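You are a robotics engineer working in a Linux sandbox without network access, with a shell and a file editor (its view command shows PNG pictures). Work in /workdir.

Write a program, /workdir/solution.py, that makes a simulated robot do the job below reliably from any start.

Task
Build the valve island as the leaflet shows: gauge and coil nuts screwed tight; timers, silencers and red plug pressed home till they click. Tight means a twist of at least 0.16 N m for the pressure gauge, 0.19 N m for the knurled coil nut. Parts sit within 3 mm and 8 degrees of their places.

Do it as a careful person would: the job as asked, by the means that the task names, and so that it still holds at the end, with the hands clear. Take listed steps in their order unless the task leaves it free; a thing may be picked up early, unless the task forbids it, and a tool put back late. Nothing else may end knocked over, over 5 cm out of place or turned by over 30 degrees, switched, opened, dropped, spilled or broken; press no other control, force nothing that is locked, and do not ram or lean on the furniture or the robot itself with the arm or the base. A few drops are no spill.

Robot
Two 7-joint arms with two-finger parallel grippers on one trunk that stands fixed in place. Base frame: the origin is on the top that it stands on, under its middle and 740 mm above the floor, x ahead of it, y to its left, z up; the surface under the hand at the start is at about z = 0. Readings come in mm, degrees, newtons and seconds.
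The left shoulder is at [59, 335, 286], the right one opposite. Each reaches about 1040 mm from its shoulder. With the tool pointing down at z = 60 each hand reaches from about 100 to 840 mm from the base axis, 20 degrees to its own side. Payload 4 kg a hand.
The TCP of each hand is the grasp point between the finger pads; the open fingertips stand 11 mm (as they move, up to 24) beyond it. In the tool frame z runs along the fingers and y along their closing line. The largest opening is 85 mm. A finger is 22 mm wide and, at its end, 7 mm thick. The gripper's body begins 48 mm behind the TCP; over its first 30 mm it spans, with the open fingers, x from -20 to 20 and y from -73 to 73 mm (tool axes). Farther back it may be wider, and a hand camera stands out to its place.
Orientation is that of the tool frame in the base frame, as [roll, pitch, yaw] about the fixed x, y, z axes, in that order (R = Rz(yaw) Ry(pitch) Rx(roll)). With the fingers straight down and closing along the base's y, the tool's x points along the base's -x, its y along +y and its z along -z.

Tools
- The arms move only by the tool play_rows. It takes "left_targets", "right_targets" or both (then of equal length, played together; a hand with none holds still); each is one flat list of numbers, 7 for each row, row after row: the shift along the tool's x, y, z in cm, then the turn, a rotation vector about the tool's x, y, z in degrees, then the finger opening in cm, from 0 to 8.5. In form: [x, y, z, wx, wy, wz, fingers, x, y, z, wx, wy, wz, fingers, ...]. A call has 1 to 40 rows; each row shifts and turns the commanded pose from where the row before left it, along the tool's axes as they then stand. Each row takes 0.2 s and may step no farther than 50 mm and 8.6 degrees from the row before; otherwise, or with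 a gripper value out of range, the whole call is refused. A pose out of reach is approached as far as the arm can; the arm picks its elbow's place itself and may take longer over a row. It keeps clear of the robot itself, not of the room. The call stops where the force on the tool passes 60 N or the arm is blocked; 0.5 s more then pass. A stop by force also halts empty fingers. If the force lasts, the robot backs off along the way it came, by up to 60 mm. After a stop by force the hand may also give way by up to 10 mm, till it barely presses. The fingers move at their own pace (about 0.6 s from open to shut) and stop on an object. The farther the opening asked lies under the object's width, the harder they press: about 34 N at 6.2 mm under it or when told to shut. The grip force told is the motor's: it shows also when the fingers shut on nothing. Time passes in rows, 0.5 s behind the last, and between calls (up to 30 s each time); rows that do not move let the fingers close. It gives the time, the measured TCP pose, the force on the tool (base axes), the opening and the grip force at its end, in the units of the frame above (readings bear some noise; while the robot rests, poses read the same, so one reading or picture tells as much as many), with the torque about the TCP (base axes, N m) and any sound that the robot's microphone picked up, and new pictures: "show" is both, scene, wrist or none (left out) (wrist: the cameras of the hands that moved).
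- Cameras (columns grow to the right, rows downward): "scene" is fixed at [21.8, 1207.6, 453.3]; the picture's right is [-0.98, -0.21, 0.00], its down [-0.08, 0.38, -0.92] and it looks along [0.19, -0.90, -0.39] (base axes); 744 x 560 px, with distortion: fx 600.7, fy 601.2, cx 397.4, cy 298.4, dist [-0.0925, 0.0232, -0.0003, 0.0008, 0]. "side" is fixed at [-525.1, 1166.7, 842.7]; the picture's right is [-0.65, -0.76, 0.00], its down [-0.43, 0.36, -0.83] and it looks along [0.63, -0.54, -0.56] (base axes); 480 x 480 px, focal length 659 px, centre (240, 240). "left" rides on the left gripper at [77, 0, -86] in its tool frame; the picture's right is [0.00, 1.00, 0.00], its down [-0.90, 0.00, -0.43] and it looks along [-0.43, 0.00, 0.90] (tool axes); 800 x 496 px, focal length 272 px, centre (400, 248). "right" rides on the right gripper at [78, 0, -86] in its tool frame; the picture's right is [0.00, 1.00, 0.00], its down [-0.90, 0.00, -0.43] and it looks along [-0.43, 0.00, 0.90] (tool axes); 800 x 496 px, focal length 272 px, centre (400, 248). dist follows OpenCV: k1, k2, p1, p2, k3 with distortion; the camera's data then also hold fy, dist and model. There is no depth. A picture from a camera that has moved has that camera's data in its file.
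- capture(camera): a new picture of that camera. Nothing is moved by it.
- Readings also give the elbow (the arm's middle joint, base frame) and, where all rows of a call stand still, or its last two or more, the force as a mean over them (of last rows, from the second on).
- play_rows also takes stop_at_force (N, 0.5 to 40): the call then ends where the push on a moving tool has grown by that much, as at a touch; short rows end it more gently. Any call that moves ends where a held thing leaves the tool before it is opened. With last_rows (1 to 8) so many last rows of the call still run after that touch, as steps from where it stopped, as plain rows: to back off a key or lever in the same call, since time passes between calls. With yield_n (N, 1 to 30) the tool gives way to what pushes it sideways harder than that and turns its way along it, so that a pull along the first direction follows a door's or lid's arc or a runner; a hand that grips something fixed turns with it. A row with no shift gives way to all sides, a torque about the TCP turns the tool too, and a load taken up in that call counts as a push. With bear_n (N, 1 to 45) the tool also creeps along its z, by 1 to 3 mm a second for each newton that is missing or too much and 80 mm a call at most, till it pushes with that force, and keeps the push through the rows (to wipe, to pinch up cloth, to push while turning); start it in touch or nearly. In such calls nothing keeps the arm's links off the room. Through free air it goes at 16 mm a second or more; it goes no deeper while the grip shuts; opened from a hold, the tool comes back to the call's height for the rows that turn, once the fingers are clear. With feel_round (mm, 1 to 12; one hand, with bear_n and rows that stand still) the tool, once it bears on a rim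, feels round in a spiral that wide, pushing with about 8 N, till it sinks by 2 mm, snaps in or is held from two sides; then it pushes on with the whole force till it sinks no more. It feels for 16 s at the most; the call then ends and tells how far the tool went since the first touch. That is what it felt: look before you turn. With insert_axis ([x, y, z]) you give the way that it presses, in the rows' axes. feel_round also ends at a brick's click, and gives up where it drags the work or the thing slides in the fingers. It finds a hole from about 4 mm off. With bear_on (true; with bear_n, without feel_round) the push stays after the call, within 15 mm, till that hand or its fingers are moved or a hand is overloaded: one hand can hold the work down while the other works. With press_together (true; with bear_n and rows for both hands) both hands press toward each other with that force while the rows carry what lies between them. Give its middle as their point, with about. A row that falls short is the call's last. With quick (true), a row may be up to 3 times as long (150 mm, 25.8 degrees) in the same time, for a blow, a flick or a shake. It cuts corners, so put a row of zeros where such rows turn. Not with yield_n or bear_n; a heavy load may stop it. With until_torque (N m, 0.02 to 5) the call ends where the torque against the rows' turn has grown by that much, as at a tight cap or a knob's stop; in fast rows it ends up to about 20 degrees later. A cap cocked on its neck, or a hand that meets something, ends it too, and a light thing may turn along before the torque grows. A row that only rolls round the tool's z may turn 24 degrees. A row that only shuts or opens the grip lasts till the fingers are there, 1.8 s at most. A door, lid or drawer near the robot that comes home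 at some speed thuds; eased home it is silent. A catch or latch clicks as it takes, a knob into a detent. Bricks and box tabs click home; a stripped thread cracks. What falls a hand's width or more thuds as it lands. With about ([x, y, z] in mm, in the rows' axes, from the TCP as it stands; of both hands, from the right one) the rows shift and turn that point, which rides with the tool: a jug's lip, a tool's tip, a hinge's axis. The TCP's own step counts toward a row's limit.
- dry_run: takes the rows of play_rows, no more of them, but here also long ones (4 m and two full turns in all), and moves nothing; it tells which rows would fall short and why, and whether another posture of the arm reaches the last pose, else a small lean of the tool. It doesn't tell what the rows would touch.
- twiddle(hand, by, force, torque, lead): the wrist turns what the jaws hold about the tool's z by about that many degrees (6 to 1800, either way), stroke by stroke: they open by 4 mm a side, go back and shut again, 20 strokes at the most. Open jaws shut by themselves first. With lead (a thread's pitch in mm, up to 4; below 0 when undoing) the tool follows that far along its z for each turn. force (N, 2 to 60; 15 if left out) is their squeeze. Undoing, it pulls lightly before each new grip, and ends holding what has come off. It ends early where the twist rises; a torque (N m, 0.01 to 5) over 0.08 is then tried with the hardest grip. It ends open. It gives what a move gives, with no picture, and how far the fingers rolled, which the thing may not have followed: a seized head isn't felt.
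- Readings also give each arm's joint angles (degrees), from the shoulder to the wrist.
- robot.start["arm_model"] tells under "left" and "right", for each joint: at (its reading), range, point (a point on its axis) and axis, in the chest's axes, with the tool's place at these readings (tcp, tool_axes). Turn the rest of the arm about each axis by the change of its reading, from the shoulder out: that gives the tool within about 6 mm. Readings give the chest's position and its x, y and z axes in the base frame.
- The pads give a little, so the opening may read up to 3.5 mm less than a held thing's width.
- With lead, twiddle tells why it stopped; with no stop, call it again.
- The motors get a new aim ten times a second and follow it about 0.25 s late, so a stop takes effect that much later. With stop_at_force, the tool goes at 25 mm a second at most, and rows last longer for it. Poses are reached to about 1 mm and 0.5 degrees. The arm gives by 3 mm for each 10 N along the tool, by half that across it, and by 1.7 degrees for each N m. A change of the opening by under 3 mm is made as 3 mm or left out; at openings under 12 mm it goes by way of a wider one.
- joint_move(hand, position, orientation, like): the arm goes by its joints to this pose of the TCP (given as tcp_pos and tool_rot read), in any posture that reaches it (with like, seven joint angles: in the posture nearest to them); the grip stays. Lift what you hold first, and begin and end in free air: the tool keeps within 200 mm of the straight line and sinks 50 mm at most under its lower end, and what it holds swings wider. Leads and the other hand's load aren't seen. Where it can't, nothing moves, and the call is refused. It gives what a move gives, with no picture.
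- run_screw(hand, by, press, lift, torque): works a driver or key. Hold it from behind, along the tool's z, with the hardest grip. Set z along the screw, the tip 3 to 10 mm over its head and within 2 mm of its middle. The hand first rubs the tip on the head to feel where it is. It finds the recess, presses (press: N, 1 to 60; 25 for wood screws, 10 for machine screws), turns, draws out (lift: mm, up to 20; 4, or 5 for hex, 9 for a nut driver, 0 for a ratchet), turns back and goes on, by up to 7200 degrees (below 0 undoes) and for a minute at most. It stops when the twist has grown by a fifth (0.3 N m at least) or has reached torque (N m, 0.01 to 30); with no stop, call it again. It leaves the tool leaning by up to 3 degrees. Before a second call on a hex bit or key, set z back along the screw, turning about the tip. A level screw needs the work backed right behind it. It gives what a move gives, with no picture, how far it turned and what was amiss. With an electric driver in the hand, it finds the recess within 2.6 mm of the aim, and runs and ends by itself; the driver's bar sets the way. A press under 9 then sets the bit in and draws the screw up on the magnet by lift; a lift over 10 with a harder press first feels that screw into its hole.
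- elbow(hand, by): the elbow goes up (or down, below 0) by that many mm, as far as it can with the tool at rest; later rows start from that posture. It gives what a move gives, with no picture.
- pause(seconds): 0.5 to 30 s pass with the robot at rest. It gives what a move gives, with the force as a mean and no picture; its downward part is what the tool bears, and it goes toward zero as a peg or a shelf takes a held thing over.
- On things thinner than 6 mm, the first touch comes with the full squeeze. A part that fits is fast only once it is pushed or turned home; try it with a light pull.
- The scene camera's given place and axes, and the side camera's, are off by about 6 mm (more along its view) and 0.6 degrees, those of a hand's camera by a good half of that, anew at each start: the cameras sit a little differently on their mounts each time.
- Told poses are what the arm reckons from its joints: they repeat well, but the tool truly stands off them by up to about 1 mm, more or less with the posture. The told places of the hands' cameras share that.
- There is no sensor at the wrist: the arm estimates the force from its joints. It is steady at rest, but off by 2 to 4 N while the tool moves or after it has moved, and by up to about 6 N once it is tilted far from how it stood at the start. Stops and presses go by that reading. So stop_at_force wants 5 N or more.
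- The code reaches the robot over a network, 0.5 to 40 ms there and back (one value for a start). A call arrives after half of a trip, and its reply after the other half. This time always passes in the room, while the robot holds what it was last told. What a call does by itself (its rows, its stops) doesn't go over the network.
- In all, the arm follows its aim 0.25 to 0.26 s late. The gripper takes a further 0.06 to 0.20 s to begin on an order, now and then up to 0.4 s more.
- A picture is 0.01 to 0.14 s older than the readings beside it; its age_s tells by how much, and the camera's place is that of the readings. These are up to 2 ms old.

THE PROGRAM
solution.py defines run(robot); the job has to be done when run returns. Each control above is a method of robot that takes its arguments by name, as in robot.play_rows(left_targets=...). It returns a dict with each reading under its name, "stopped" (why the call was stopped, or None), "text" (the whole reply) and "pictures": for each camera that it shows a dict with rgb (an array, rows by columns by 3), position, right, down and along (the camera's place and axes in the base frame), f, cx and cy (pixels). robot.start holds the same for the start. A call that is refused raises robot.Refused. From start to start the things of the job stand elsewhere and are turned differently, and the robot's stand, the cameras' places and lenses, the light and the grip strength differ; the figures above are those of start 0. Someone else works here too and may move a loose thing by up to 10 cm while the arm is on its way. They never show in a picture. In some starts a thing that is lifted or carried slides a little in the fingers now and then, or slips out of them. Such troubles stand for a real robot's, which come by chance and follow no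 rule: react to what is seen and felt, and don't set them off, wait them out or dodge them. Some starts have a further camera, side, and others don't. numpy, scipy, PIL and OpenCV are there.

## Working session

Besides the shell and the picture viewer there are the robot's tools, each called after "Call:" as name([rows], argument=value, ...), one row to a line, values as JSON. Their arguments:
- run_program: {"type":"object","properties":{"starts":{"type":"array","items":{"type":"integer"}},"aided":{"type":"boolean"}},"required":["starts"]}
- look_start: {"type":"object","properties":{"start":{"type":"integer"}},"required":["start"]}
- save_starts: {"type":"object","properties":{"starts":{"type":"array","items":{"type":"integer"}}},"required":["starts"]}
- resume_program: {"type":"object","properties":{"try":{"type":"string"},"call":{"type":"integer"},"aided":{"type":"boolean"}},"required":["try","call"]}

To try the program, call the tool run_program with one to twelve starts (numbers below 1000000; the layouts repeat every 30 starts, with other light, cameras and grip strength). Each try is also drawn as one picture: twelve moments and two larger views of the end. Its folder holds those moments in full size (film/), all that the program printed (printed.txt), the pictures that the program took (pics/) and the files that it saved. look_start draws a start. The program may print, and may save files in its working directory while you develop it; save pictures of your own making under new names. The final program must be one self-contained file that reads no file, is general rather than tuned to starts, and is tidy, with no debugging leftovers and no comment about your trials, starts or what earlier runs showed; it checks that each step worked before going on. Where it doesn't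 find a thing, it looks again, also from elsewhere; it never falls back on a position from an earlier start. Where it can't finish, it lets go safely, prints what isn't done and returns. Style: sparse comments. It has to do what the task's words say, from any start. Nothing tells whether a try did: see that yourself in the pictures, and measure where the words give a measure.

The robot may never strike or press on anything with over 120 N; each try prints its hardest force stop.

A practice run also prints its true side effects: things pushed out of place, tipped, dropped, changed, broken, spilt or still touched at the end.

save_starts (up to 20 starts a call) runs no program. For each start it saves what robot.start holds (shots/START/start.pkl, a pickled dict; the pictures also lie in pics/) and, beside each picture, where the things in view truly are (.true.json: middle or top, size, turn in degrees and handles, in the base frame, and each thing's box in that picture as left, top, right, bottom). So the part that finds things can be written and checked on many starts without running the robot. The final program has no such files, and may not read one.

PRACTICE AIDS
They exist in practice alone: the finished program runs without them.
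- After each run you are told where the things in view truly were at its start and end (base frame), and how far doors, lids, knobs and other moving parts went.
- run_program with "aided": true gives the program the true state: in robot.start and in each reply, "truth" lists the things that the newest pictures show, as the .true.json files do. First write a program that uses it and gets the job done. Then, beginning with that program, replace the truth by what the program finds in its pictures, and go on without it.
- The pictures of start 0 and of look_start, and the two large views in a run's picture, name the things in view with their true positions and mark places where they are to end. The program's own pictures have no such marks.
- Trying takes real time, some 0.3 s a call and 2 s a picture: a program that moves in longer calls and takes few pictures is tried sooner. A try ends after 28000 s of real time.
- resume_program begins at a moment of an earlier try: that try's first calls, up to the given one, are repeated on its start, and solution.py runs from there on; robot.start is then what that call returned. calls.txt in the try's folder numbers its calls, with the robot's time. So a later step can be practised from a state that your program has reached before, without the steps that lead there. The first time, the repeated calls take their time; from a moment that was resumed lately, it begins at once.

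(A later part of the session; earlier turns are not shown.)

```bash
cd /workdir && cat src/40_vision* src/50_arm*
```

```text
# ---------------------------------------------------------------- seeing

def told_pose(picture):
    U, _, V = np.linalg.svd(np.column_stack([picture[axis] for axis in ("right", "down", "along")]))
    return frame(U @ V, picture["position"])


class Camera:
    """A hand's camera: its place on the tool, its lens, and the colour the bench has in it."""

    def __init__(self, picture, tool):
        self.mount = self.told = inv(tool) @ told_pose(picture)
        self.f, self.centre = picture["f"], np.array([picture["cx"], picture["cy"]]) - 0.5
        self.size = np.array(picture["rgb"].shape[1::-1])
        self.white, self.calibrated = None, False


class View:
    def __init__(self, camera, tool, opening, rgb=None):
        self.camera, self.tool, self.opening = camera, tool, opening
        self.hand = Thing(gripper(round(opening)), tool)
        self.image = None if rgb is None else cv2.GaussianBlur(rgb.astype(np.float32), (0, 0), 0.7)

    @property
    def pose(self):
        return self.tool @ self.camera.mount

    @property
    def eye(self):
        return self.pose[:3, 3]

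    def project(self, points):
        pose = self.pose
        q = (points - pose[:3, 3]) @ pose[:3, :3]
        return self.camera.centre + self.camera.f * q[..., :2] / np.maximum(q[..., 2:], 1)

    def pixels(self, points):
        uv = np.clip(self.project(points) + 0.5, 0, self.camera.size - 1).astype(int)
        return uv[..., 1], uv[..., 0]

    def on_level(self, uv, z):
        rays = lifted((uv - self.camera.centre) / self.camera.f, 1) @ self.pose[:3, :3].T
        return self.eye + rays * ((z - self.eye[2]) / np.minimum(rays[:, 2:], -1e-3))

    def in_the_way(self, things, point, radius):
        """Those things that may hide some of a ball."""
        return [thing for thing in things if thing.hides(point[None], self.eye, radius)[0]]

    def sees(self, points, things, past_hand=True):
        uv = self.project(points)
        seen = (uv > 5).all(1) & (uv < self.camera.size - 6).all(1)
        for thing, grow in [(self.hand, 1.2)] * past_hand + [(thing, -0.4) for thing in things]:
            seen[seen] = ~thing.hides(points[seen], self.eye, grow)
        return seen

    @cached_property
    def likeness(self):
        """How well each pixel suits each colour, from 0 to 1."""
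        r, g, b = np.moveaxis(self.image / self.camera.white.astype(np.float32), -1, 0)
        reddish, yellowish = (r - g) / (r + g + 0.12), (g - b) / (g + b + 0.12)
        grey = ramp(np.maximum(abs(reddish), abs(yellowish)), 0.2, 0.1)
        window = np.ones((int(45 * self.camera.f / self.eye[2]) | 1,) * 2, np.uint8)
        dark = np.maximum(ramp(g, 0.5, 0.3), ramp(g / (cv2.morphologyEx(g, cv2.MORPH_CLOSE, window) + 0.01), 0.75, 0.5))
        warm = ramp(reddish, 0.42, 0.28)
        layers = {"black": dark * grey, "red": ramp(reddish, 0.14, 0.3), "yellow": ramp(yellowish, 0.16, 0.32) * warm,
                  "bronze": ramp(reddish, 0.03, 0.07) * ramp(yellowish, 0.04, 0.1) * ramp(yellowish, 0.55, 0.42) * warm}
        plain = 0.6 * grey * ramp(g, 0.2, 0.4)
        return np.stack([layers.get(colour, plain) for colour in COLOURS]).astype(np.float16)

    def edge(self, uv, normals, reach, contrast):
        """How far along each normal the picture has an edge of the right sense, and how clear it is."""
        steps = np.arange(-reach - 1.5, reach + 1.51, 0.5)
        across = np.array([-1, 0, 1])[:, None] * (normals[:, ::-1] * [-1, 1])[:, None, None]
        at = (uv[:, None, None] + steps[:, None, None] * normals[:, None, None] + across).astype(np.float32)
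        profile = cv2.remap(self.image, at.reshape(len(uv), -1, 2), None, cv2.INTER_CUBIC).reshape(len(uv), -1, 3, 3).mean(2)
        change = (profile[:, 2:] - profile[:, :-2]) * 100 / self.camera.white
        size = length(change)
        before, peak, after = size[:, :-2], size[:, 1:-1], size[:, 2:]
        good = (peak >= before) & (peak > after) & (peak > 3) & (np.sum(change[:, 1:-1] * contrast[:, None], -1) >= 0)
        merit = good * np.sqrt(peak) * np.exp(-(steps[2:-2] / reach) ** 2)
        best = np.arange(len(uv)), merit.argmax(1)
        a, b, c = before[best], peak[best], after[best]
        return steps[2:-2][best[1]] + 0.25 * (a - c) / np.minimum(a - 2 * b + c, -1e-6), good[best] * b / (b + 6)

    def misfits(self, body, pose, things, reach, past_hand=True):
        """For each edge point that shows: its place, the pixels it moves by per mm, its misfit, weight and clearness."""
        points, tangents, inward, contrast = body.edges(apply(inv(pose), self.eye))
        points = apply(pose, points)
        seen = self.sees(points, things, past_hand)
        if not seen.any():
            return np.zeros((0, 9))
        points, tangents, inward = points[seen], tangents[seen] @ pose[:3, :3].T, inward[seen] @ pose[:3, :3].T
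        uv = self.project(points)
        normals = unit(self.project(points + 0.1 * tangents) - uv)[:, ::-1] * [-1, 1]
        normals[np.sum((self.project(points + 0.1 * inward) - uv) * normals, 1) < 0] *= -1
        misfit, clearness = self.edge(uv, normals, reach, contrast[seen])
        q = (points - self.eye) @ self.pose[:3, :3]
        slope = lifted(normals, -np.sum(normals * q[:, :2], 1) / q[:, 2]) * self.camera.f / q[:, 2:]
        weight = length(np.cross(tangents, unit(points - self.eye))) * np.minimum(1, body.spacing * self.camera.f / q[:, 2] / 3)
        return np.column_stack([points, slope @ self.pose[:3, :3].T, misfit, weight, clearness])


def jacobian(rows, about):
    """How the misfits change with a shift along and a turn about the axes of a frame."""
    slope, axes = rows[:, 3:6], about[:3, :3]
    return np.hstack([slope @ axes, np.radians(np.cross(rows[:, :3] - about[:3, 3], slope)) @ axes])


def robust_step(J, rows, so_far, slack, reach):
    step, stiffness = np.zeros(len(slack)), 1 / np.square(slack)
    for _ in range(6):
        weight = 4 * rows[:, 7] * rows[:, 8] / (1 + ((rows[:, 6] - J @ step) / max(0.4, reach / 4)) ** 2) ** 2
        step = np.linalg.solve(J.T @ (J * weight[:, None]) + np.diag(stiffness), J.T @ (weight * rows[:, 6]) - stiffness * so_far)
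    return step


def nudge(step):
    return frame(rot(step[3:], 1.0), step[:3])


def fit(body, pose, views, things, slack, axes=np.eye(3), reaches=(4, 3, 2, 2), doubt=8):
    """The pose at which a body's edges suit the pictures best, and the share found of them and of some doubt."""
    middle = apply(pose, body.middle)
    hiders = [view.in_the_way(things, middle, body.radius + 10) for view in views]
    so_far = np.zeros(6)
    for reach in reaches:
        rows = np.vstack([view.misfits(body, pose, near, reach) for view, near in zip(views, hiders)])
        about = frame(axes, apply(pose, body.middle))
        J = jacobian(rows, about)
        step = robust_step(J, rows, so_far, slack, reach)
        pose, so_far = about @ nudge(step) @ inv(about) @ pose, so_far + step
    found = rows[:, 8] * np.exp(-((rows[:, 6] - J @ step) / 0.9) ** 2)
    return pose, found @ rows[:, 7] / (rows[:, 7].sum() + doubt)


def calibrate(camera, views, base, things, slack):
    """Corrects the camera's place on the hand by the manifold and the finger pads; gives the manifold's pose."""
    slack, so_far = np.array([3, 3, 6, 0.4, 0.4, 0.4, *slack]), np.zeros(12)
    for reach in (12, 10, 8, 6, 4, 3, 2, 2):
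        rows, J = [], []
        for view in views:
            seen = view.misfits(MANIFOLD, base, things, reach)
            pads = view.misfits(gripper(round(view.opening, 1)), view.tool, [], reach, past_hand=False)
            rows += [seen, pads]
            J += [np.hstack([-jacobian(seen, view.pose), jacobian(seen, base)]),
                  np.hstack([-jacobian(pads, view.pose), np.zeros((len(pads), 6))])]
        step = robust_step(np.vstack(J), np.vstack(rows), so_far, slack, reach)
        camera.mount, base, so_far = camera.mount @ nudge(step[:6]), base @ nudge(step[6:]), so_far + step
    return base


def find_manifold(view):
    """The manifold's pose by its three blue rings, or None."""
    bright = view.image[view.image[..., 1] >= np.percentile(view.image[..., 1], 75)]
    if view.camera.white is None:
        view.camera.white = np.median(bright, 0)
    blue = np.log((view.image[..., 2] + 20) / (view.image[..., 0] + 20))
    size = 5 * view.camera.f / (view.eye[2] - TOP)
    blue = ndimage.gaussian_filter(blue, size) - ndimage.gaussian_filter(blue, 3 * size)
    peaks = np.argwhere((blue == ndimage.maximum_filter(blue, 9)) & (blue > 0.04))
    peaks = peaks[np.argsort(-blue[tuple(peaks.T)])[:40]]
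    points, found = view.on_level(peaks[:, ::-1], RINGS[0, 2]), []
    for a, b in product(points, points):
        if abs(length(b - a) / length(RINGS[1] - RINGS[0]) - 1) > 0.08:
            continue
        R = rot(Z, np.degrees(np.arctan2(a[0] - b[0], b[1] - a[1])))
        base = frame(R, (a + b) / 2 - R @ RINGS[:2].mean(0))
        if length(points - apply(base, RINGS[2])).min() < 7:
            found.append(fit(MANIFOLD, base, [view], [], (8, 8, 8, 0.5, 0.5, 3), reaches=(6, 5, 4, 3, 2, 2)))
    base, share = max(found, key=lambda f: f[1], default=(None, 0))
    note("manifold", len(found), share)
    if share > 0.25:
        R = rot(Z, np.degrees(np.arctan2(base[1, 0], base[0, 0])))
        return frame(R, base[:3, 3] * [1, 1, 0])


def colour_evidence(body, pose, shifts, views, hiders):
    """For each shift of a pose: how many pixels speak for the body less those against, and the share that suits it."""
    points, normals, areas, colours = body.skin(body.radius / 7)
    suiting, covered, attainable = np.zeros(len(shifts)), 0, 1e-6
    for view, things in zip(views, hiders):
        eye = apply(inv(pose), view.eye)
        weight = areas * np.sum(normals * unit(eye - points), 1) * (view.camera.f / length(eye - points)) ** 2
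        seen = weight > 0
        seen[seen] = ~body.hides(points[seen], eye) & view.sees(apply(pose, points[seen]), things)
        likeness = view.likeness[(colours[seen], *view.pixels(apply(pose, points[seen]) + shifts[:, None]))]
        suiting += likeness.astype(float) @ weight[seen]
        covered += weight[seen].sum()
        attainable += weight[seen] @ np.where(np.isin(colours[seen], PLAIN), 0.6, 1)
    return 2 * suiting - covered, suiting / attainable


def best_pose(kind, poses, shifts, views, things, slack, tries=4, **options):
    """Tries poses and shifts by colour, fits the best by their edges, and gives the winner with its score."""
    body = kind.body
    middle = apply(poses[0], body.middle)
    hiders = [view.in_the_way(things, middle, body.radius + 25) for view in views]
    evidence = np.array([colour_evidence(body, pose, shifts, views, hiders)[0] for pose in poses])
    poses = shifted(poses, shifts[evidence.argmax(1)])
    tried, found = [], []
    for pose in poses[np.argsort(-evidence.max(1))]:
        if len(tried) < tries and all(apart(other @ kind.twins, pose)[1].min() > 20 for other in tried):
            tried.append(pose)
            found.append(judged(kind, pose, views, things, slack, **options))
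    return max(found, key=lambda f: f[1])


def judged(kind, pose, views, things, slack, **options):
    """A part's pose fitted by its edges, and a score from 0 to 1 that counts its colours too."""
    pose, share = fit(kind.body, pose, views, things, slack, **options)
    suiting = colour_evidence(kind.body, pose, np.zeros((1, 3)), views, [things] * len(views))[1][0]
    note("   judged", kind.name, pose, share, suiting, quiet=True)
    return pose, share * ramp(suiting, 0.3, 0.9)


def likely_places(patch, views, cells, visible):
    """Points of a grid on the bench over which a patch of colour shows, the best first."""
    colour, height, inner, outer = patch
    ring = lifted(SIDES[::2], 0)
    heat, weight = 0, 0.3
    for view, seen in zip(views, visible):
        layer = view.likeness[COLOURS.index(colour)]
        within, around = (layer[view.pixels(cells[seen][:, None] + height * Z + r * ring)].mean(1) for r in (inner, outer))
        own = np.zeros(seen.shape)
        own[seen] = within - around
        heat, weight = heat + own, weight + seen
    heat = ndimage.gaussian_filter(heat / weight, min(inner, abs(outer - inner)) / 6)
    peaks = (heat == ndimage.maximum_filter(heat, 1 + 2 * round(max(inner, outer) / 6))) & (heat > 0.15)
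    note("  places", patch, np.sort(heat[peaks])[::-1][:8], quiet=True)
    return cells[peaks][np.argsort(-heat[peaks])]


def find_parts(kind, count, views, things, cells, visible):
    """The best finds for so many parts of a kind, with their scores."""
    found = []
    for place in np.vstack([likely_places(patch, views, cells, visible)[:count + 3] for patch in kind.patches]):
        if any(length((part.middle - place)[:2]) < 0.7 * kind.body.radius for part, score in found if score > SURE):
            continue
        around = place + 12 * Z + lifted(SIDES[::4] * kind.body.radius / 2, 0)
        sharpness = np.array([view.sees(around, things).mean() / length(view.eye - place) for view in views])
        near = [views[i] for i in np.argsort(-sharpness)[:4] if sharpness[i] > 0]
        shifts = grid(*[np.linspace(-0.45, 0.45, 11) * kind.body.radius] * 2, [0])
        poses = shifted(kind.lies(kind.rests, 15), place)
        pose, score = best_pose(kind, poses, shifts, near, things, (4, 4, 0.3, 0.5, 0.5, 8))
        if score < SURE and len(near) > 1:
            pose, score = max((pose, score), leaning(kind, pose, near, things), key=lambda f: f[1])
        note("  found", kind.name, apply(pose, kind.body.middle), pose, score, len(near), quiet=True)
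        found.append((Thing(kind.body, pose, kind), score))
    kept = []
    for part, score in sorted(found, key=lambda f: -f[1]):
        if score > FAIR and all(length(part.middle - other.middle) > 0.8 * kind.body.radius for other, _ in kept):
            kept.append((part, score))
    return kept[:count]


def leaning(kind, pose, views, things):
    """Another fit, for a part that may lean on something."""
    middle, axis = apply(pose, kind.body.middle), pose[:3, 1]
    poses = turned(pose, axis, np.arange(-25, 26, 12.5), middle)
    pose, score = best_pose(kind, poses, grid([-3, 0, 3], [-3, 0, 3], [0, 3, 6, 9]), views, things, (3, 3, 3, 6, 6, 6), tries=2)
    return pose, 0.9 * score


SURE, FAIR = 0.5, 0.3


# ---------------------------------------------------------------- moving

LINKS = 420.8, 314.3, 309.5
LOWEST, HIGHEST, EASE = np.array([[-105, -25, 25, -115, 12, -170], [170, 115, 143.5, 115, 112, 170], [10, 10, 6, 25, 12, 25]])
NEVER = 1000.0
HOVER = 55.0
GIVE = 0.4


class Relief:
    """How high things stand over the bench, with a narrow, a fair and a wide margin round them."""
    MARGINS, CORNER, SHAPE = (1.5, 5, 15), np.array([-400, -1000]), np.array([1400, 2200])

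    def __init__(self, things):
        self.layers = np.ones((3, *self.SHAPE), np.float32)
        solids = [apply(thing.pose, corners) for thing in things for corners in thing.body.corners]
        for corners in sorted(solids, key=lambda c: c[:, 2].max()):
            hull = cv2.convexHull(np.round(corners[:, :2] - self.CORNER)[:, ::-1].astype(np.int32))
            for layer, margin in zip(self.layers, self.MARGINS):
                cv2.fillConvexPoly(layer, hull, corners[:, 2].max() + margin)
                cv2.polylines(layer, [hull], True, corners[:, 2].max() + margin, round(2 * margin) - 1)

    def under(self, poses, cloud):
        """The heights of a cloud's points at some poses, and those of the layers there."""
        points = cloud @ np.swapaxes(poses[:, :3, :3], 1, 2) + poses[:, None, :3, 3]
        i, j = np.moveaxis(np.clip(points[..., :2] - self.CORNER + 0.5, 0, self.SHAPE - 1).astype(int), -1, 0)
        return points[..., 2], self.layers[:, i, j]

    def overlaps(self, poses, cloud):
        """For each pose and margin: how many points of a cloud are too low."""
        return np.vstack([np.less(*self.under(some, cloud)).sum(-1).T for some in np.array_split(poses, 1 + len(poses) // 200)])

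    def clear(self, poses, cloud, tight=False):
        """Which poses are fit for travel, even over a part that isn't known; tight ones may pass close by the trunk."""
        z, (narrow, _, wide) = self.under(poses, cloud)
        return (z > np.where(tight & (wide > 1000), np.maximum(narrow, 100), np.maximum(wide, 55))).all(-1)


class Arm:
    """One arm. It is planned as if its elbow stayed upright, which leaves six joints."""

    def __init__(self, robot, side):
        self.robot, self.side, self.last = robot, side, robot.start
        self.outward = 1 if side == "left" else -1
        self.shoulder = robot.start["chest position"] + 60 * X + 330 * self.outward * Y
        self.camera = Camera(robot.start["pictures"][side], self.pose)
        self.aim, self.opening = self.pose, 85.0
        self.failed_poses, self.clicked = [], False
        self.part = self.grasp = self.width = None

    def reading(self, name):
        return self.last[f"{self.side}_{name}"]

    @property
    def pose(self):
        return frame(Rotation.from_euler("xyz", self.reading("tool_rot"), degrees=True).as_matrix(), self.reading("tcp_pos"))

    @property
    def carried(self):
        """Where the held part is."""
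        return self.pose @ inv(self.grasp)

    @property
    def cloud(self):
        if self.part:
            return np.vstack([hand(self.width, self.width).cloud, apply(inv(self.grasp), self.part.body.cloud)])
        return hand(self.opening, self.opening).cloud

    def joints(self, poses):
        upper, fore, rest = LINKS
        v = poses[..., :3, 3] - rest * poses[..., :3, 2] - self.shoulder
        elbow = np.arccos(np.clip((length(v) ** 2 - upper ** 2 - fore ** 2) / (2 * upper * fore), -1, 1))
        lift = np.arctan2(length(v[..., :2]), v[..., 2]) - np.arctan2(fore * np.sin(elbow), upper + fore * np.cos(elbow))
        swing, lift, elbow = np.degrees([np.arctan2(v[..., 1], v[..., 0]), lift, elbow])
        M = np.swapaxes(rot(Z, swing) @ rot(Y, lift + elbow), -1, -2) @ poses[..., :3, :3]
        wrist = np.arctan2(M[..., 1, 2], M[..., 0, 2]), np.arccos(M[..., 2, 2].clip(-1, 1)), np.arctan2(-M[..., 2, 1], M[..., 2, 0])
        return np.stack([swing, lift, elbow, *np.degrees(wrist)], -1)

    def tool(self, joints):
        swing, lift, elbow, twist, bend, roll = np.moveaxis(joints, -1, 0)
        upper = rot(Z, swing) @ rot(Y, lift)
        fore = upper @ rot(Y, elbow)
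        R = fore @ rot(Z, twist) @ rot(Y, bend) @ rot(Z, roll + 180)
        return frame(R, self.shoulder + sum(link * axes[..., 2] for link, axes in zip(LINKS, (upper, fore, R))))

    def above(self, bearing, reach, z):
        """The easy pose at a place given from the shoulder: fingers down, camera outward."""
        return frame(rot(Z, bearing + 180) @ DOWN, self.shoulder * [1, 1, 0] + rot(Z, bearing) @ [reach, 0, z])

    def strain(self, poses):
        joints = self.joints(poses) * [self.outward, 1, 1, 1, 1, 1]
        room = np.minimum(joints - LOWEST, HIGHEST - joints)
        cost = np.sum(4 * ramp(room, EASE, 0) ** 2 + NEVER * (room < 0), -1)
        for failed in self.failed_poses:
            far, turn = apart(poses, failed)
            cost = cost + 50 * (far < 100) * (turn < 25)
        return cost

    def way_to(self, poses):
        """Roughly the seconds that it takes to get there."""
        far, _ = apart(poses, self.aim)
        return np.maximum(far / 200, abs(self.joints(poses) - self.joints(self.aim)).max(-1) / 40)

    def swing(self, A, B):
        """Poses from A to B, a row apart, with the joints turning evenly."""
        a, b, fine = self.joints(A), self.joints(B), np.linspace(0, 1, 61)
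        poses = self.tool(a + np.outer(fine, b - a))
        far, turn = apart(poses[:-1], poses[1:])
        rows = np.cumsum([0, *np.maximum(far / 45, turn / 7.8)])
        return self.tool(a + np.outer(np.interp(np.linspace(0, rows[-1], int(rows[-1]) + 2), rows, fine), b - a))

    def route(self, A, B, relief, tight):
        """Up, across and down again, no higher than needed; None if there is no such way."""
        cloud, ends = self.cloud, []
        for end in (A, B):
            poses = shifted(end, np.outer([0, 20, 45, 75, 110, 160, 220], Z))
            ends.append(poses[relief.clear(poses, cloud, tight) & (self.joints(poses)[:, 2] > 15)])
        for start, stop in sorted(product(*ends), key=lambda pair: pair[0][2, 3] + pair[1][2, 3]):
            across = self.swing(start, stop)
            if relief.clear(across, cloud, tight).all():
                up, down = line(A, start) + [start], [stop] + line(stop, B)
                return up * int(start[2, 3] > A[2, 3]) + list(across[1:]) + down * int(stop[2, 3] > B[2, 3])

    def path(self, goal, relief):
        """A route to a pose, if need be by way of an easy one."""
        bearings = np.linspace(self.joints(self.aim)[0], self.joints(goal)[0], 3)[[1, 0, 2]]
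        vias = [[self.above(bearing, reach, z)] for reach, z in ((420, 200), (520, 250), (380, 380), (230, 300)) for bearing in bearings]
        for tight, via in product((False, True), [[]] + vias):
            stations = [self.aim, *via, goal]
            legs = [self.route(A, B, relief, tight) for A, B in zip(stations, stations[1:])]
            if all(legs):
                return sum(legs, [])

    def travel(self, goal, relief):
        poses = self.path(goal, relief)
        if poses is None or self.play(poses) or max(np.divide(apart(self.pose, goal), (8, 4))) > 1:
            self.failed_poses.append(goal)
            raise Setback(f"the {self.side} hand didn't get to its place")

    def play(self, poses, **options):
        """Leads the commanded pose through these poses; gives the reason if that was stopped."""
        for first in range(0, len(poses), 40):
            some = np.array(poses[first:first + 40])
            steps = inv(np.array([self.aim, *some[:-1]])) @ some
            rows = np.column_stack([steps[:, :3, 3] / 10, rotvec(steps[:, :3, :3]), np.full(len(some), self.opening / 10)])
            self.last = self.robot.play_rows(**{self.side + "_targets": rows.round(5).ravel().tolist()}, **options)
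            self.clicked |= any(sound in self.last["text"] for sound in ("heard: snap", "heard: click"))
            astray = max(np.divide(apart(self.pose, some[-1]), (4, 2))) > 1 + 0.15 * length(self.reading("force"))
            note("played", self, some, options, quiet=True)
            self.aim = self.pose if self.last["stopped"] or astray else some[-1]
            if self.part and self.reading("grip_width") < self.width - 7:
                name, self.part = self.part.kind.name, None
                raise Setback(f"the {name} slipped out of the fingers")
            if self.last["stopped"] or astray:
                return self.last["stopped"] or (first + 40 < len(poses) and "fell short")

    def go(self, pose, step=45.0, **options):
        return self.play(line(self.aim, pose, step), **options)

    def shift(self, by, step=45.0, **options):
        return self.go(shifted(self.aim, by), step, **options)

    def steer(self, point, step=45.0, **options):
        """Shifts the hand so that the held part's tip, or else the TCP, comes to a point."""
        return self.shift(point - (self.carried if self.part else self.pose)[:3, 3], step, **options)

    def feel(self, radius, force):
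        """Presses straight down and feels round for a hole."""
        self.play([self.aim] * 3, bear_n=force, feel_round=radius, insert_axis=(-self.aim[2, :3]).round(4).tolist())
        self.aim = shifted(self.pose, -GIVE * max(self.reading("force")[2], 0) * Z)

    def set_fingers(self, opening):
        self.opening = min(opening, 85.0)
        self.play([self.aim])

    def release(self):
        self.part = None
        self.set_fingers(self.width + 9)

    def look(self):
        picture = self.robot.capture(camera=self.side)["pictures"][self.side]
        view = View(self.camera, self.pose, self.reading("grip_width"), picture["rgb"])
        note("looked", self, view, picture, quiet=True)
        return view
```

```bash
cd /workdir && cat src/60_plan*; cat w/devtail.py; cat w/lg.sh; cat w/v.py; cat w/load.py; cat build.py
```

```text
# ---------------------------------------------------------------- choosing grasps

Grip = namedtuple("Grip", "cost arm part tool width play fitting")


def effort(arm, tools, widths, relief, play=10):
    """The cost of gripping or letting go at these poses; NEVER or more where that can't be done."""
    widths = np.broadcast_to(widths, tools.shape[:-2])
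    tilt = np.degrees(np.arccos(np.clip(-tools[..., 2, 2], -1, 1)))
    cost = (tilt / 20) ** 2 + NEVER * ((tilt > 68) | (abs(tools[..., 2, 1]) > 0.2))
    good = cost < NEVER
    cost[good] += np.maximum(arm.strain(tools[good]), arm.strain(shifted(tools[good], 90 * Z)))
    for width in np.unique(widths):
        good = (cost < NEVER) & (widths == width)
        cost[good] += np.sqrt(relief.overlaps(tools[good], hand(width + play, width).cloud)) @ (NEVER, 3, 0.6)
    return cost


def pinches(part):
    """Any ways to get hold of a part by two opposite spots, if only at an end or a corner: poses, widths and costs."""
    points, found = apply(part.pose, part.body.skin(part.body.radius / 16)[0]), []
    axis = next(axis for axis in part.pose[:3, 2::-1].T if abs(axis[2]) < 0.7)
    spots = grid(np.linspace(-1, 1, 33) * (part.body.radius + 6), np.arange(2, points[:, 2].max() - 4, part.body.radius / 5))
    for level, tilt, roll in product(rot(Z, np.arange(0, 180, 15)) @ unit(axis * [1, 1, 0]), (0, -12, 12, -27, 27, -42, 42), (0, -11, 11)):
        sideways = np.cross(level, Z)
        R = rot(level, tilt) @ np.column_stack([-sideways, level, -Z]) @ rot(X, roll)
        local = points @ R
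        tips = (part.middle * [1, 1, 0] + np.outer(spots[:, 0], sideways) + np.outer(spots[:, 1] + 11 * abs(R[2, 0]), Z)) @ R
        depth = np.minimum(11 - abs(local[:, 0] - tips[:, :1]), tips[:, 2:] - local[:, 2])
        contacts, holds = [], []
        for side in (1, -1):
            reach = np.where(depth > -1.5, side * local[:, 1], -np.inf)
            touching = (reach > reach.max(1, keepdims=True) - 0.25) & (depth > 0)
            contacts.append(touching @ local / np.maximum(touching.sum(1, keepdims=True), 1))
            holds.append((depth * touching).max(1))
        span, hold = contacts[0] - contacts[1], np.minimum(*holds)
        skew = length(span[:, ::2]) / np.maximum(span[:, 1], 1)
        tips[:, 1] = (contacts[0] + contacts[1])[:, 1] / 2
        for i in np.nonzero((hold > 2.5) & (skew < 0.25) & (span[:, 1] > 5) & (span[:, 1] < 75))[0]:
            width = round(span[i, 1])
            tool = frame(R, R @ (tips[i] - fingertip(width) * Z))
            cost = 40 * skew[i] + 15 * ramp(hold[i], 6.5, 2.5) + abs(roll) / 3 + length((contacts[0][i] - part.middle @ R)[::2]) / 5
            found += [(tool, width, cost), (tool @ frame(rot(Z, 180)), width, cost)]
    return [np.array(column) for column in zip(*found)]


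def spread_out(points, count):
    """The numbers of some points that lie far from each other."""
    chosen = [length(points - points.mean(0)).argmax()]
    while len(chosen) < min(count, len(points)):
        chosen.append(length(points[:, None] - points[chosen]).min(1).argmax())
    return chosen


class Planner:
    """Finds the cheapest way of a part to a free seat: by way of the bench if it has to be turned or passed on."""
    DETOUR = 40.0

    def __init__(self, parts, seats, base, arms, things):
        self.parts, self.kind, self.seats, self.base, self.arms, self.things = parts, parts[0].kind, seats, base, arms, things
        self.relief = Relief(things)

    def tools(self, poses, grasps):
        return poses[:, None, None] @ self.kind.twins[:, None] @ grasps

    def seating(self, arm, grasps, widths):
        """Costs by seat, twin and grasp; a thread wants room for a first turn."""
        cost = effort(arm, self.tools(shifted(self.seats, self.kind.short * Z), grasps), widths, self.relief)
        if self.kind.thread:
            cost = cost + np.mean([np.roll(cost, steps, 1) for steps in range(1, 9)], 0).clip(max=15)
        return cost

    @cached_property
    def stops(self):
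        """Poses on free spots of the bench in which the part may be put down."""
        spots = apply(self.base, grid(range(-200, 201, 25), range(-240, 141, 25), [0]))
        room = lifted(np.vstack([SIDES * r for r in np.linspace(0, self.kind.body.radius + 5, 5)]), 2)
        spots = spots[(self.relief.overlaps(frame(p=spots), room)[:, 2] == 0) & (spots[:, 0] > 140)]
        lies = self.kind.lies(self.kind.rests[sorted({*range(len(self.kind.rests[:2])), *(self.kind.resting(part.pose) for part in self.parts)})], 30)
        return np.concatenate([shifted(lies, spot) for spot in spots[spread_out(spots, 20)]])

    @cached_property
    def direct(self):
        """For each arm and grasp: the cost of going straight to a seat."""
        kind = self.kind
        return {arm: self.seating(arm, kind.grasps, kind.widths).min((0, 1)) + NEVER * ~kind.fitting for arm in self.arms}

    @cached_property
    def detours(self):
        """With up to two stops: the cost from each stop on, and for each arm and grasp the whole cost."""
        tools = self.tools(self.stops, self.kind.grasps)
        there = {arm: effort(arm, tools, self.kind.widths, self.relief).min(1) for arm in self.arms}
        onward = self.direct
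        for _ in range(2):
            value = self.DETOUR + np.min([(there[arm] + onward[arm]).min(1) for arm in self.arms], 0)
            onward = {arm: np.minimum(self.direct[arm], (there[arm] + value[:, None]).min(0)) for arm in self.arms}
        return value, onward

    def pick(self, busy):
        """The best Grip to begin with."""
        kind, parts, best = self.kind, self.parts, []
        reliefs = [Relief([thing for thing in self.things if thing is not part]) for part in parts]

        def consider(options, play, onward):
            for part, relief in zip(parts, reliefs):
                tools, widths, cost, fitting = options(part)
                for arm in self.arms:
                    total = effort(arm, tools, widths, relief, play) + cost + onward[arm] + 0.4 * arm.way_to(tools) + 15 * (arm is not busy)
                    i = np.unravel_index(total.argmin(), total.shape)
                    best.append(Grip(total[i], arm, part, tools[i], widths[i[-1]], play, fitting[i[-1]]))
            return min(grip.cost for grip in best)

        def proper(part):
            return self.tools(part.pose[None], kind.grasps)[0], kind.widths, 0, kind.fitting

        def makeshift(part):
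            tools, widths, cost = pinches(part)
            onward = self.detours[0][kind.resting(self.stops) == kind.resting(part.pose)].min()
            return tools, widths, cost + onward, np.zeros(len(tools), bool)

        if consider(proper, 10, self.direct) > self.DETOUR and consider(proper, 10, self.detours[1]) > 2 * self.DETOUR:
            consider(makeshift, 5, dict.fromkeys(self.arms, 10))
        grip = min(best, key=lambda grip: grip.cost)
        note("pick", grip.arm.side, kind.name, grip.part.middle, "cost", grip.cost, grip.tool, grip.arm.joints(grip.tool).round(), grip.width, grip.play)
        if grip.cost >= NEVER:
            raise Setback(f"there is no way to take the {kind.name} where it lies")
        return grip

    def put(self, arm, to_seat):
        """The pose to bring the held part to, and whether that is a seat."""
        grasp = arm.grasp[None]
        poses = self.seats
        cost = self.seating(arm, grasp, arm.width)[..., 0] + NEVER * (not to_seat)
        if cost.min() > self.DETOUR:
            poses = np.concatenate([poses, self.stops])
            there = np.min([effort(arm, self.tools(shifted(self.stops, drop * Z), grasp), arm.width, self.relief)[..., 0] + 25 * drop
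                            for drop in (0, 3, 12)], 0)
            cost = np.vstack([cost, there + self.detours[0][:, None].clip(max=NEVER / 2)])
        tools = self.tools(poses, grasp)[:, :, 0]
        place, twin = np.unravel_index((cost + 0.4 * arm.way_to(tools)).argmin(), cost.shape)
        note("put", place < len(self.seats), poses[place], "cost", cost[place, twin], tools[place, twin], arm.joints(tools[place, twin]).round())
        if cost[place, twin] >= NEVER:
            raise Setback(f"there is no place to put the {self.kind.name}")
        return poses[place] @ self.kind.twins[twin], place < len(self.seats)


# ---- development aids
import pickle, time, os, traceback
LOG = open('log.txt', 'w'); CALLS = [0]; NVIEW = [0]; STATE = {}
def fmt(a):
    if isinstance(a, np.ndarray) and a.shape == (4, 4): return '<%s z%s x%s>' % (a[:3, 3].round(1).tolist(), a[:3, 2].round(2).tolist(), a[:3, 0].round(2).tolist())
    if isinstance(a, np.ndarray): return str(a.astype(float).round(2).tolist()).replace(' ', '')
    if isinstance(a, float): return '%.2f' % a
    return str(a)
def log(*a): print(*map(fmt, a), file=LOG, flush=True)
def dump(job):
    s = job.station
    return dict(base=s.base, cams=[(a.camera.told, a.camera.mount, a.camera.white, a.camera.calibrated) for a in job.arms], arm=job.arm and job.arms.index(job.arm),
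                parts=[[(ORDER0.index(p.kind), p.pose) for p in l if p.kind] for l in (s.fitted, s.loose)], aims=[(a.aim, a.opening) for a in job.arms])
ORDER0 = ORDER
def note(tag, *a, quiet=False):
    if tag == 'played':
        arm, some, opt = a; l = arm.last
        extra = [x[:200] if not x.startswith('stopped in') else 'STOP ' + x.split('): ')[-1][:36] for x in l['text'].split('\n') if not x.startswith(('left', 'right', 'chest', 't:', 'truth'))]
        log('   . %d t%.0f %s n%d' % (CALLS[0], l['t'], arm.side[0], len(some)), arm.pose[:3, 3].round(1), 'e', (arm.pose - some[-1])[:3, 3].round(1), '%.1f' % apart(arm.pose, some[-1])[1], 'F', np.array(arm.reading('force')), 'Tz', arm.reading('wrist_torque')[2], 'w', arm.reading('grip_width'), 'q', str(np.round(arm.reading('joint angles')).astype(int).tolist()).replace(' ', ''), *extra)
    elif tag == 'looked':
        arm, view, pic = a; NVIEW[0] += 1
        ok, png = cv2.imencode('.png', pic['rgb'])
        pickle.dump(dict(pic={k: v for k, v in pic.items() if k != 'rgb'}, png=png, tool=view.tool, width=view.opening, side=arm.side, state=dump(STATE['job']), truth=STATE.get('truth'),
                         held=arm.part and (ORDER0.index(arm.part.kind), arm.grasp)), open('view%03d.pkl' % NVIEW[0], 'wb'))
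        log('view', NVIEW[0], view.tool, rotvec((told_pose(pic) @ inv(arm.camera.told))[:3, :3] @ view.tool[:3, :3].T), (told_pose(pic) @ inv(arm.camera.told) - view.tool)[:3, 3])
        if arm.part and STATE.get('truth'):
            m = apply(arm.carried, arm.part.body.middle); o = min(STATE['truth'], key=lambda o: length(m - o['centre']))
            log('   truth in hand', np.array(o['centre']) - m, o['yaw'], o['tilt'])
    elif tag == 'checkpoint':
        if STATE.get('cp') == CALLS[0]: return
        STATE['cp'] = CALLS[0]; pickle.dump(dump(a[0]), open('state%d.pkl' % CALLS[0], 'wb')); log('== checkpoint', CALLS[0], 'fitted', len(a[0].station.fitted), 'cpu', round(time.process_time() - STATE['cpu']))
    elif tag == 'begin':
        job = STATE['job'] = a[0]
        if RESUME:
            d = pickle.load(open('/workdir/runs/%s/state%d.pkl' % RESUME, 'rb')); s = job.station; s.base = d['base']; CALLS[0] = RESUME[1]
            for arm, c, m in zip(job.arms, d['cams'], d['aims']): arm.camera.told, arm.camera.mount, arm.camera.white, arm.camera.calibrated = c; arm.aim, arm.opening = m
            s.fitted, s.loose = ([Thing(ORDER0[k].body, p, ORDER0[k]) for k, p in l] for l in d['parts'])
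            job.arm = job.arms[d['arm']]
    else: log(('   ' if quiet else '') + tag, *a)
class Counted:
    def __init__(s, robot):
        s.robot = robot; s.start = robot.start; s.Refused = robot.Refused
        if RESUME: s.start = dict(robot.start, pictures=pickle.load(open('/workdir/shots/0/start.pkl', 'rb'))['pictures'])
    def __getattr__(s, name):
        def call(**k):
            r = getattr(s.robot, name)(**k); CALLS[0] += 1
            if name == 'capture': STATE['truth'] = r.get('truth')
            return r
        return call
_print = print
def print(*a, **k):
    _print(*a, **k)
    if 'file' not in k:
        _print('!!', *a, file=LOG, flush=True); STATE['said'] = STATE.get('said', 0) + 1
        if STATE['said'] == MAXFAIL and 'Not done' not in a[0]: raise Enough()
class Enough(BaseException): pass
MAXFAIL = 4
_run = run
RESUME = None
def run(robot):
    STATE['cpu'] = time.process_time()
    try: _run(Counted(robot))
    except Enough: pass
    except Exception: log(traceback.format_exc()); raise
#!/bin/bash
# lg.sh run [from] [to] [v]: condensed log
f=/workdir/runs/$1/log.txt
awk -v a="checkpoint ${2:-0} " -v b="checkpoint ${3:-99999} " 'BEGIN{on=(a=="checkpoint 0 ")} index($0,a){on=1} on{print} index($0,b){exit}' $f | grep -v '^     ' | if [ -n "$4" ]; then cat; else grep -v '^   \. ' | grep -v '^view'; fi | cut -c1-${W:-200}
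exec(open('/workdir/w/load.py').read())
def loadview(run,n,cams=None):
    d=pickle.load(open('/workdir/runs/%s/view%03d.pkl'%(run,n),'rb'))
    rgb=cv2.imdecode(d['png'],-1); pic=dict(d['pic'],rgb=rgb)
    cam=Camera(pic,d['tool']); cam.told,cam.mount,cam.white,cam.calibrated=(cams or d['state']['cams'])[0 if d['side']=='left' else 1]
    v=View(cam,d['tool'],d['width'],rgb); v.d=d
    return v
def station(d):
    s=Station(); s.base=d['state']['base']; s.fitted,s.loose=([Thing(ORDER[k].body,p,ORDER[k]) for k,p in l] for l in d['state']['parts']); return s
def held(v):
    k,g=v.d['held']; return Thing(ORDER[k].body,v.tool@inv(g),ORDER[k])
import sys,glob,pickle,time
sys.path.insert(0,'/workdir/w')
from mont import mont
VERBOSE=0
def fmt(a):
    import numpy as np
    if isinstance(a,np.ndarray) and a.shape==(4,4): return '<%s z%s x%s>'%(a[:3,3].round(1).tolist(),a[:3,2].round(2).tolist(),a[:3,0].round(2).tolist())
    if isinstance(a,np.ndarray): return str(a.astype(float).round(2).tolist())
    if isinstance(a,float): return '%.2f'%a
    return str(a)
def note(*a,quiet=False):
    if VERBOSE>quiet: print(*map(fmt,a))
for f in sorted(glob.glob('/workdir/src/*.py')): exec(compile(open(f).read(),f,'exec'))
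exec(open('/workdir/w/cent.py').read())
np.set_printoptions(suppress=True,precision=2,linewidth=160)
def draw(v,things,scale=1,gamma=.8,crop=None,col=(255,0,255)):
    im=cv2.resize((255*(v.image[...,::-1].clip(0,255)/255.)**gamma).astype(np.uint8),None,fx=scale,fy=scale,interpolation=cv2.INTER_CUBIC)
    for t in things:
        P=apply(t.pose,t.body.edges(apply(inv(t.pose),v.eye))[0]);P=P[v.sees(P,[o for o in things if o is not t])]
        for p in (v.project(P)+.5)*scale-.5: cv2.circle(im,tuple(int(a) for a in np.round(p)),1 if scale>3.5 else 0,col,-1)
    if crop: im=cv2.getRectSubPix(im,crop,tuple(np.round(v.project(things[0].middle)*scale)+.5))
    return im
def oldviews(files):
    cam=None;V=[]
    for f in files:
        d=pickle.load(open('/workdir/runs/'+f+'.pkl','rb'));tool=d['tool'] if 'tool' in d else frame(d['R'],d['p'])
        cam=cam or Camera(d['pic'],tool);V.append(View(cam,tool,d.get('width',85),d['pic']['rgb']))
    return cam,V
import sys,glob,re
src=''.join(open(f).read() for f in sorted(glob.glob('/workdir/src/*.py')))
if sys.argv[1]=='final':
    src=''.join(l for l in src.splitlines(True) if not l.lstrip().startswith('note('))
else:
    src+=open('/workdir/w/devtail.py').read()
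    for extra in sys.argv[2:]: src+='\n'+(open(extra).read() if extra.endswith('.py') else extra)+'\n'
compile(src,'solution.py','exec');open('/workdir/solution.py','w').write(src);print(len(src.splitlines()),'lines')
```

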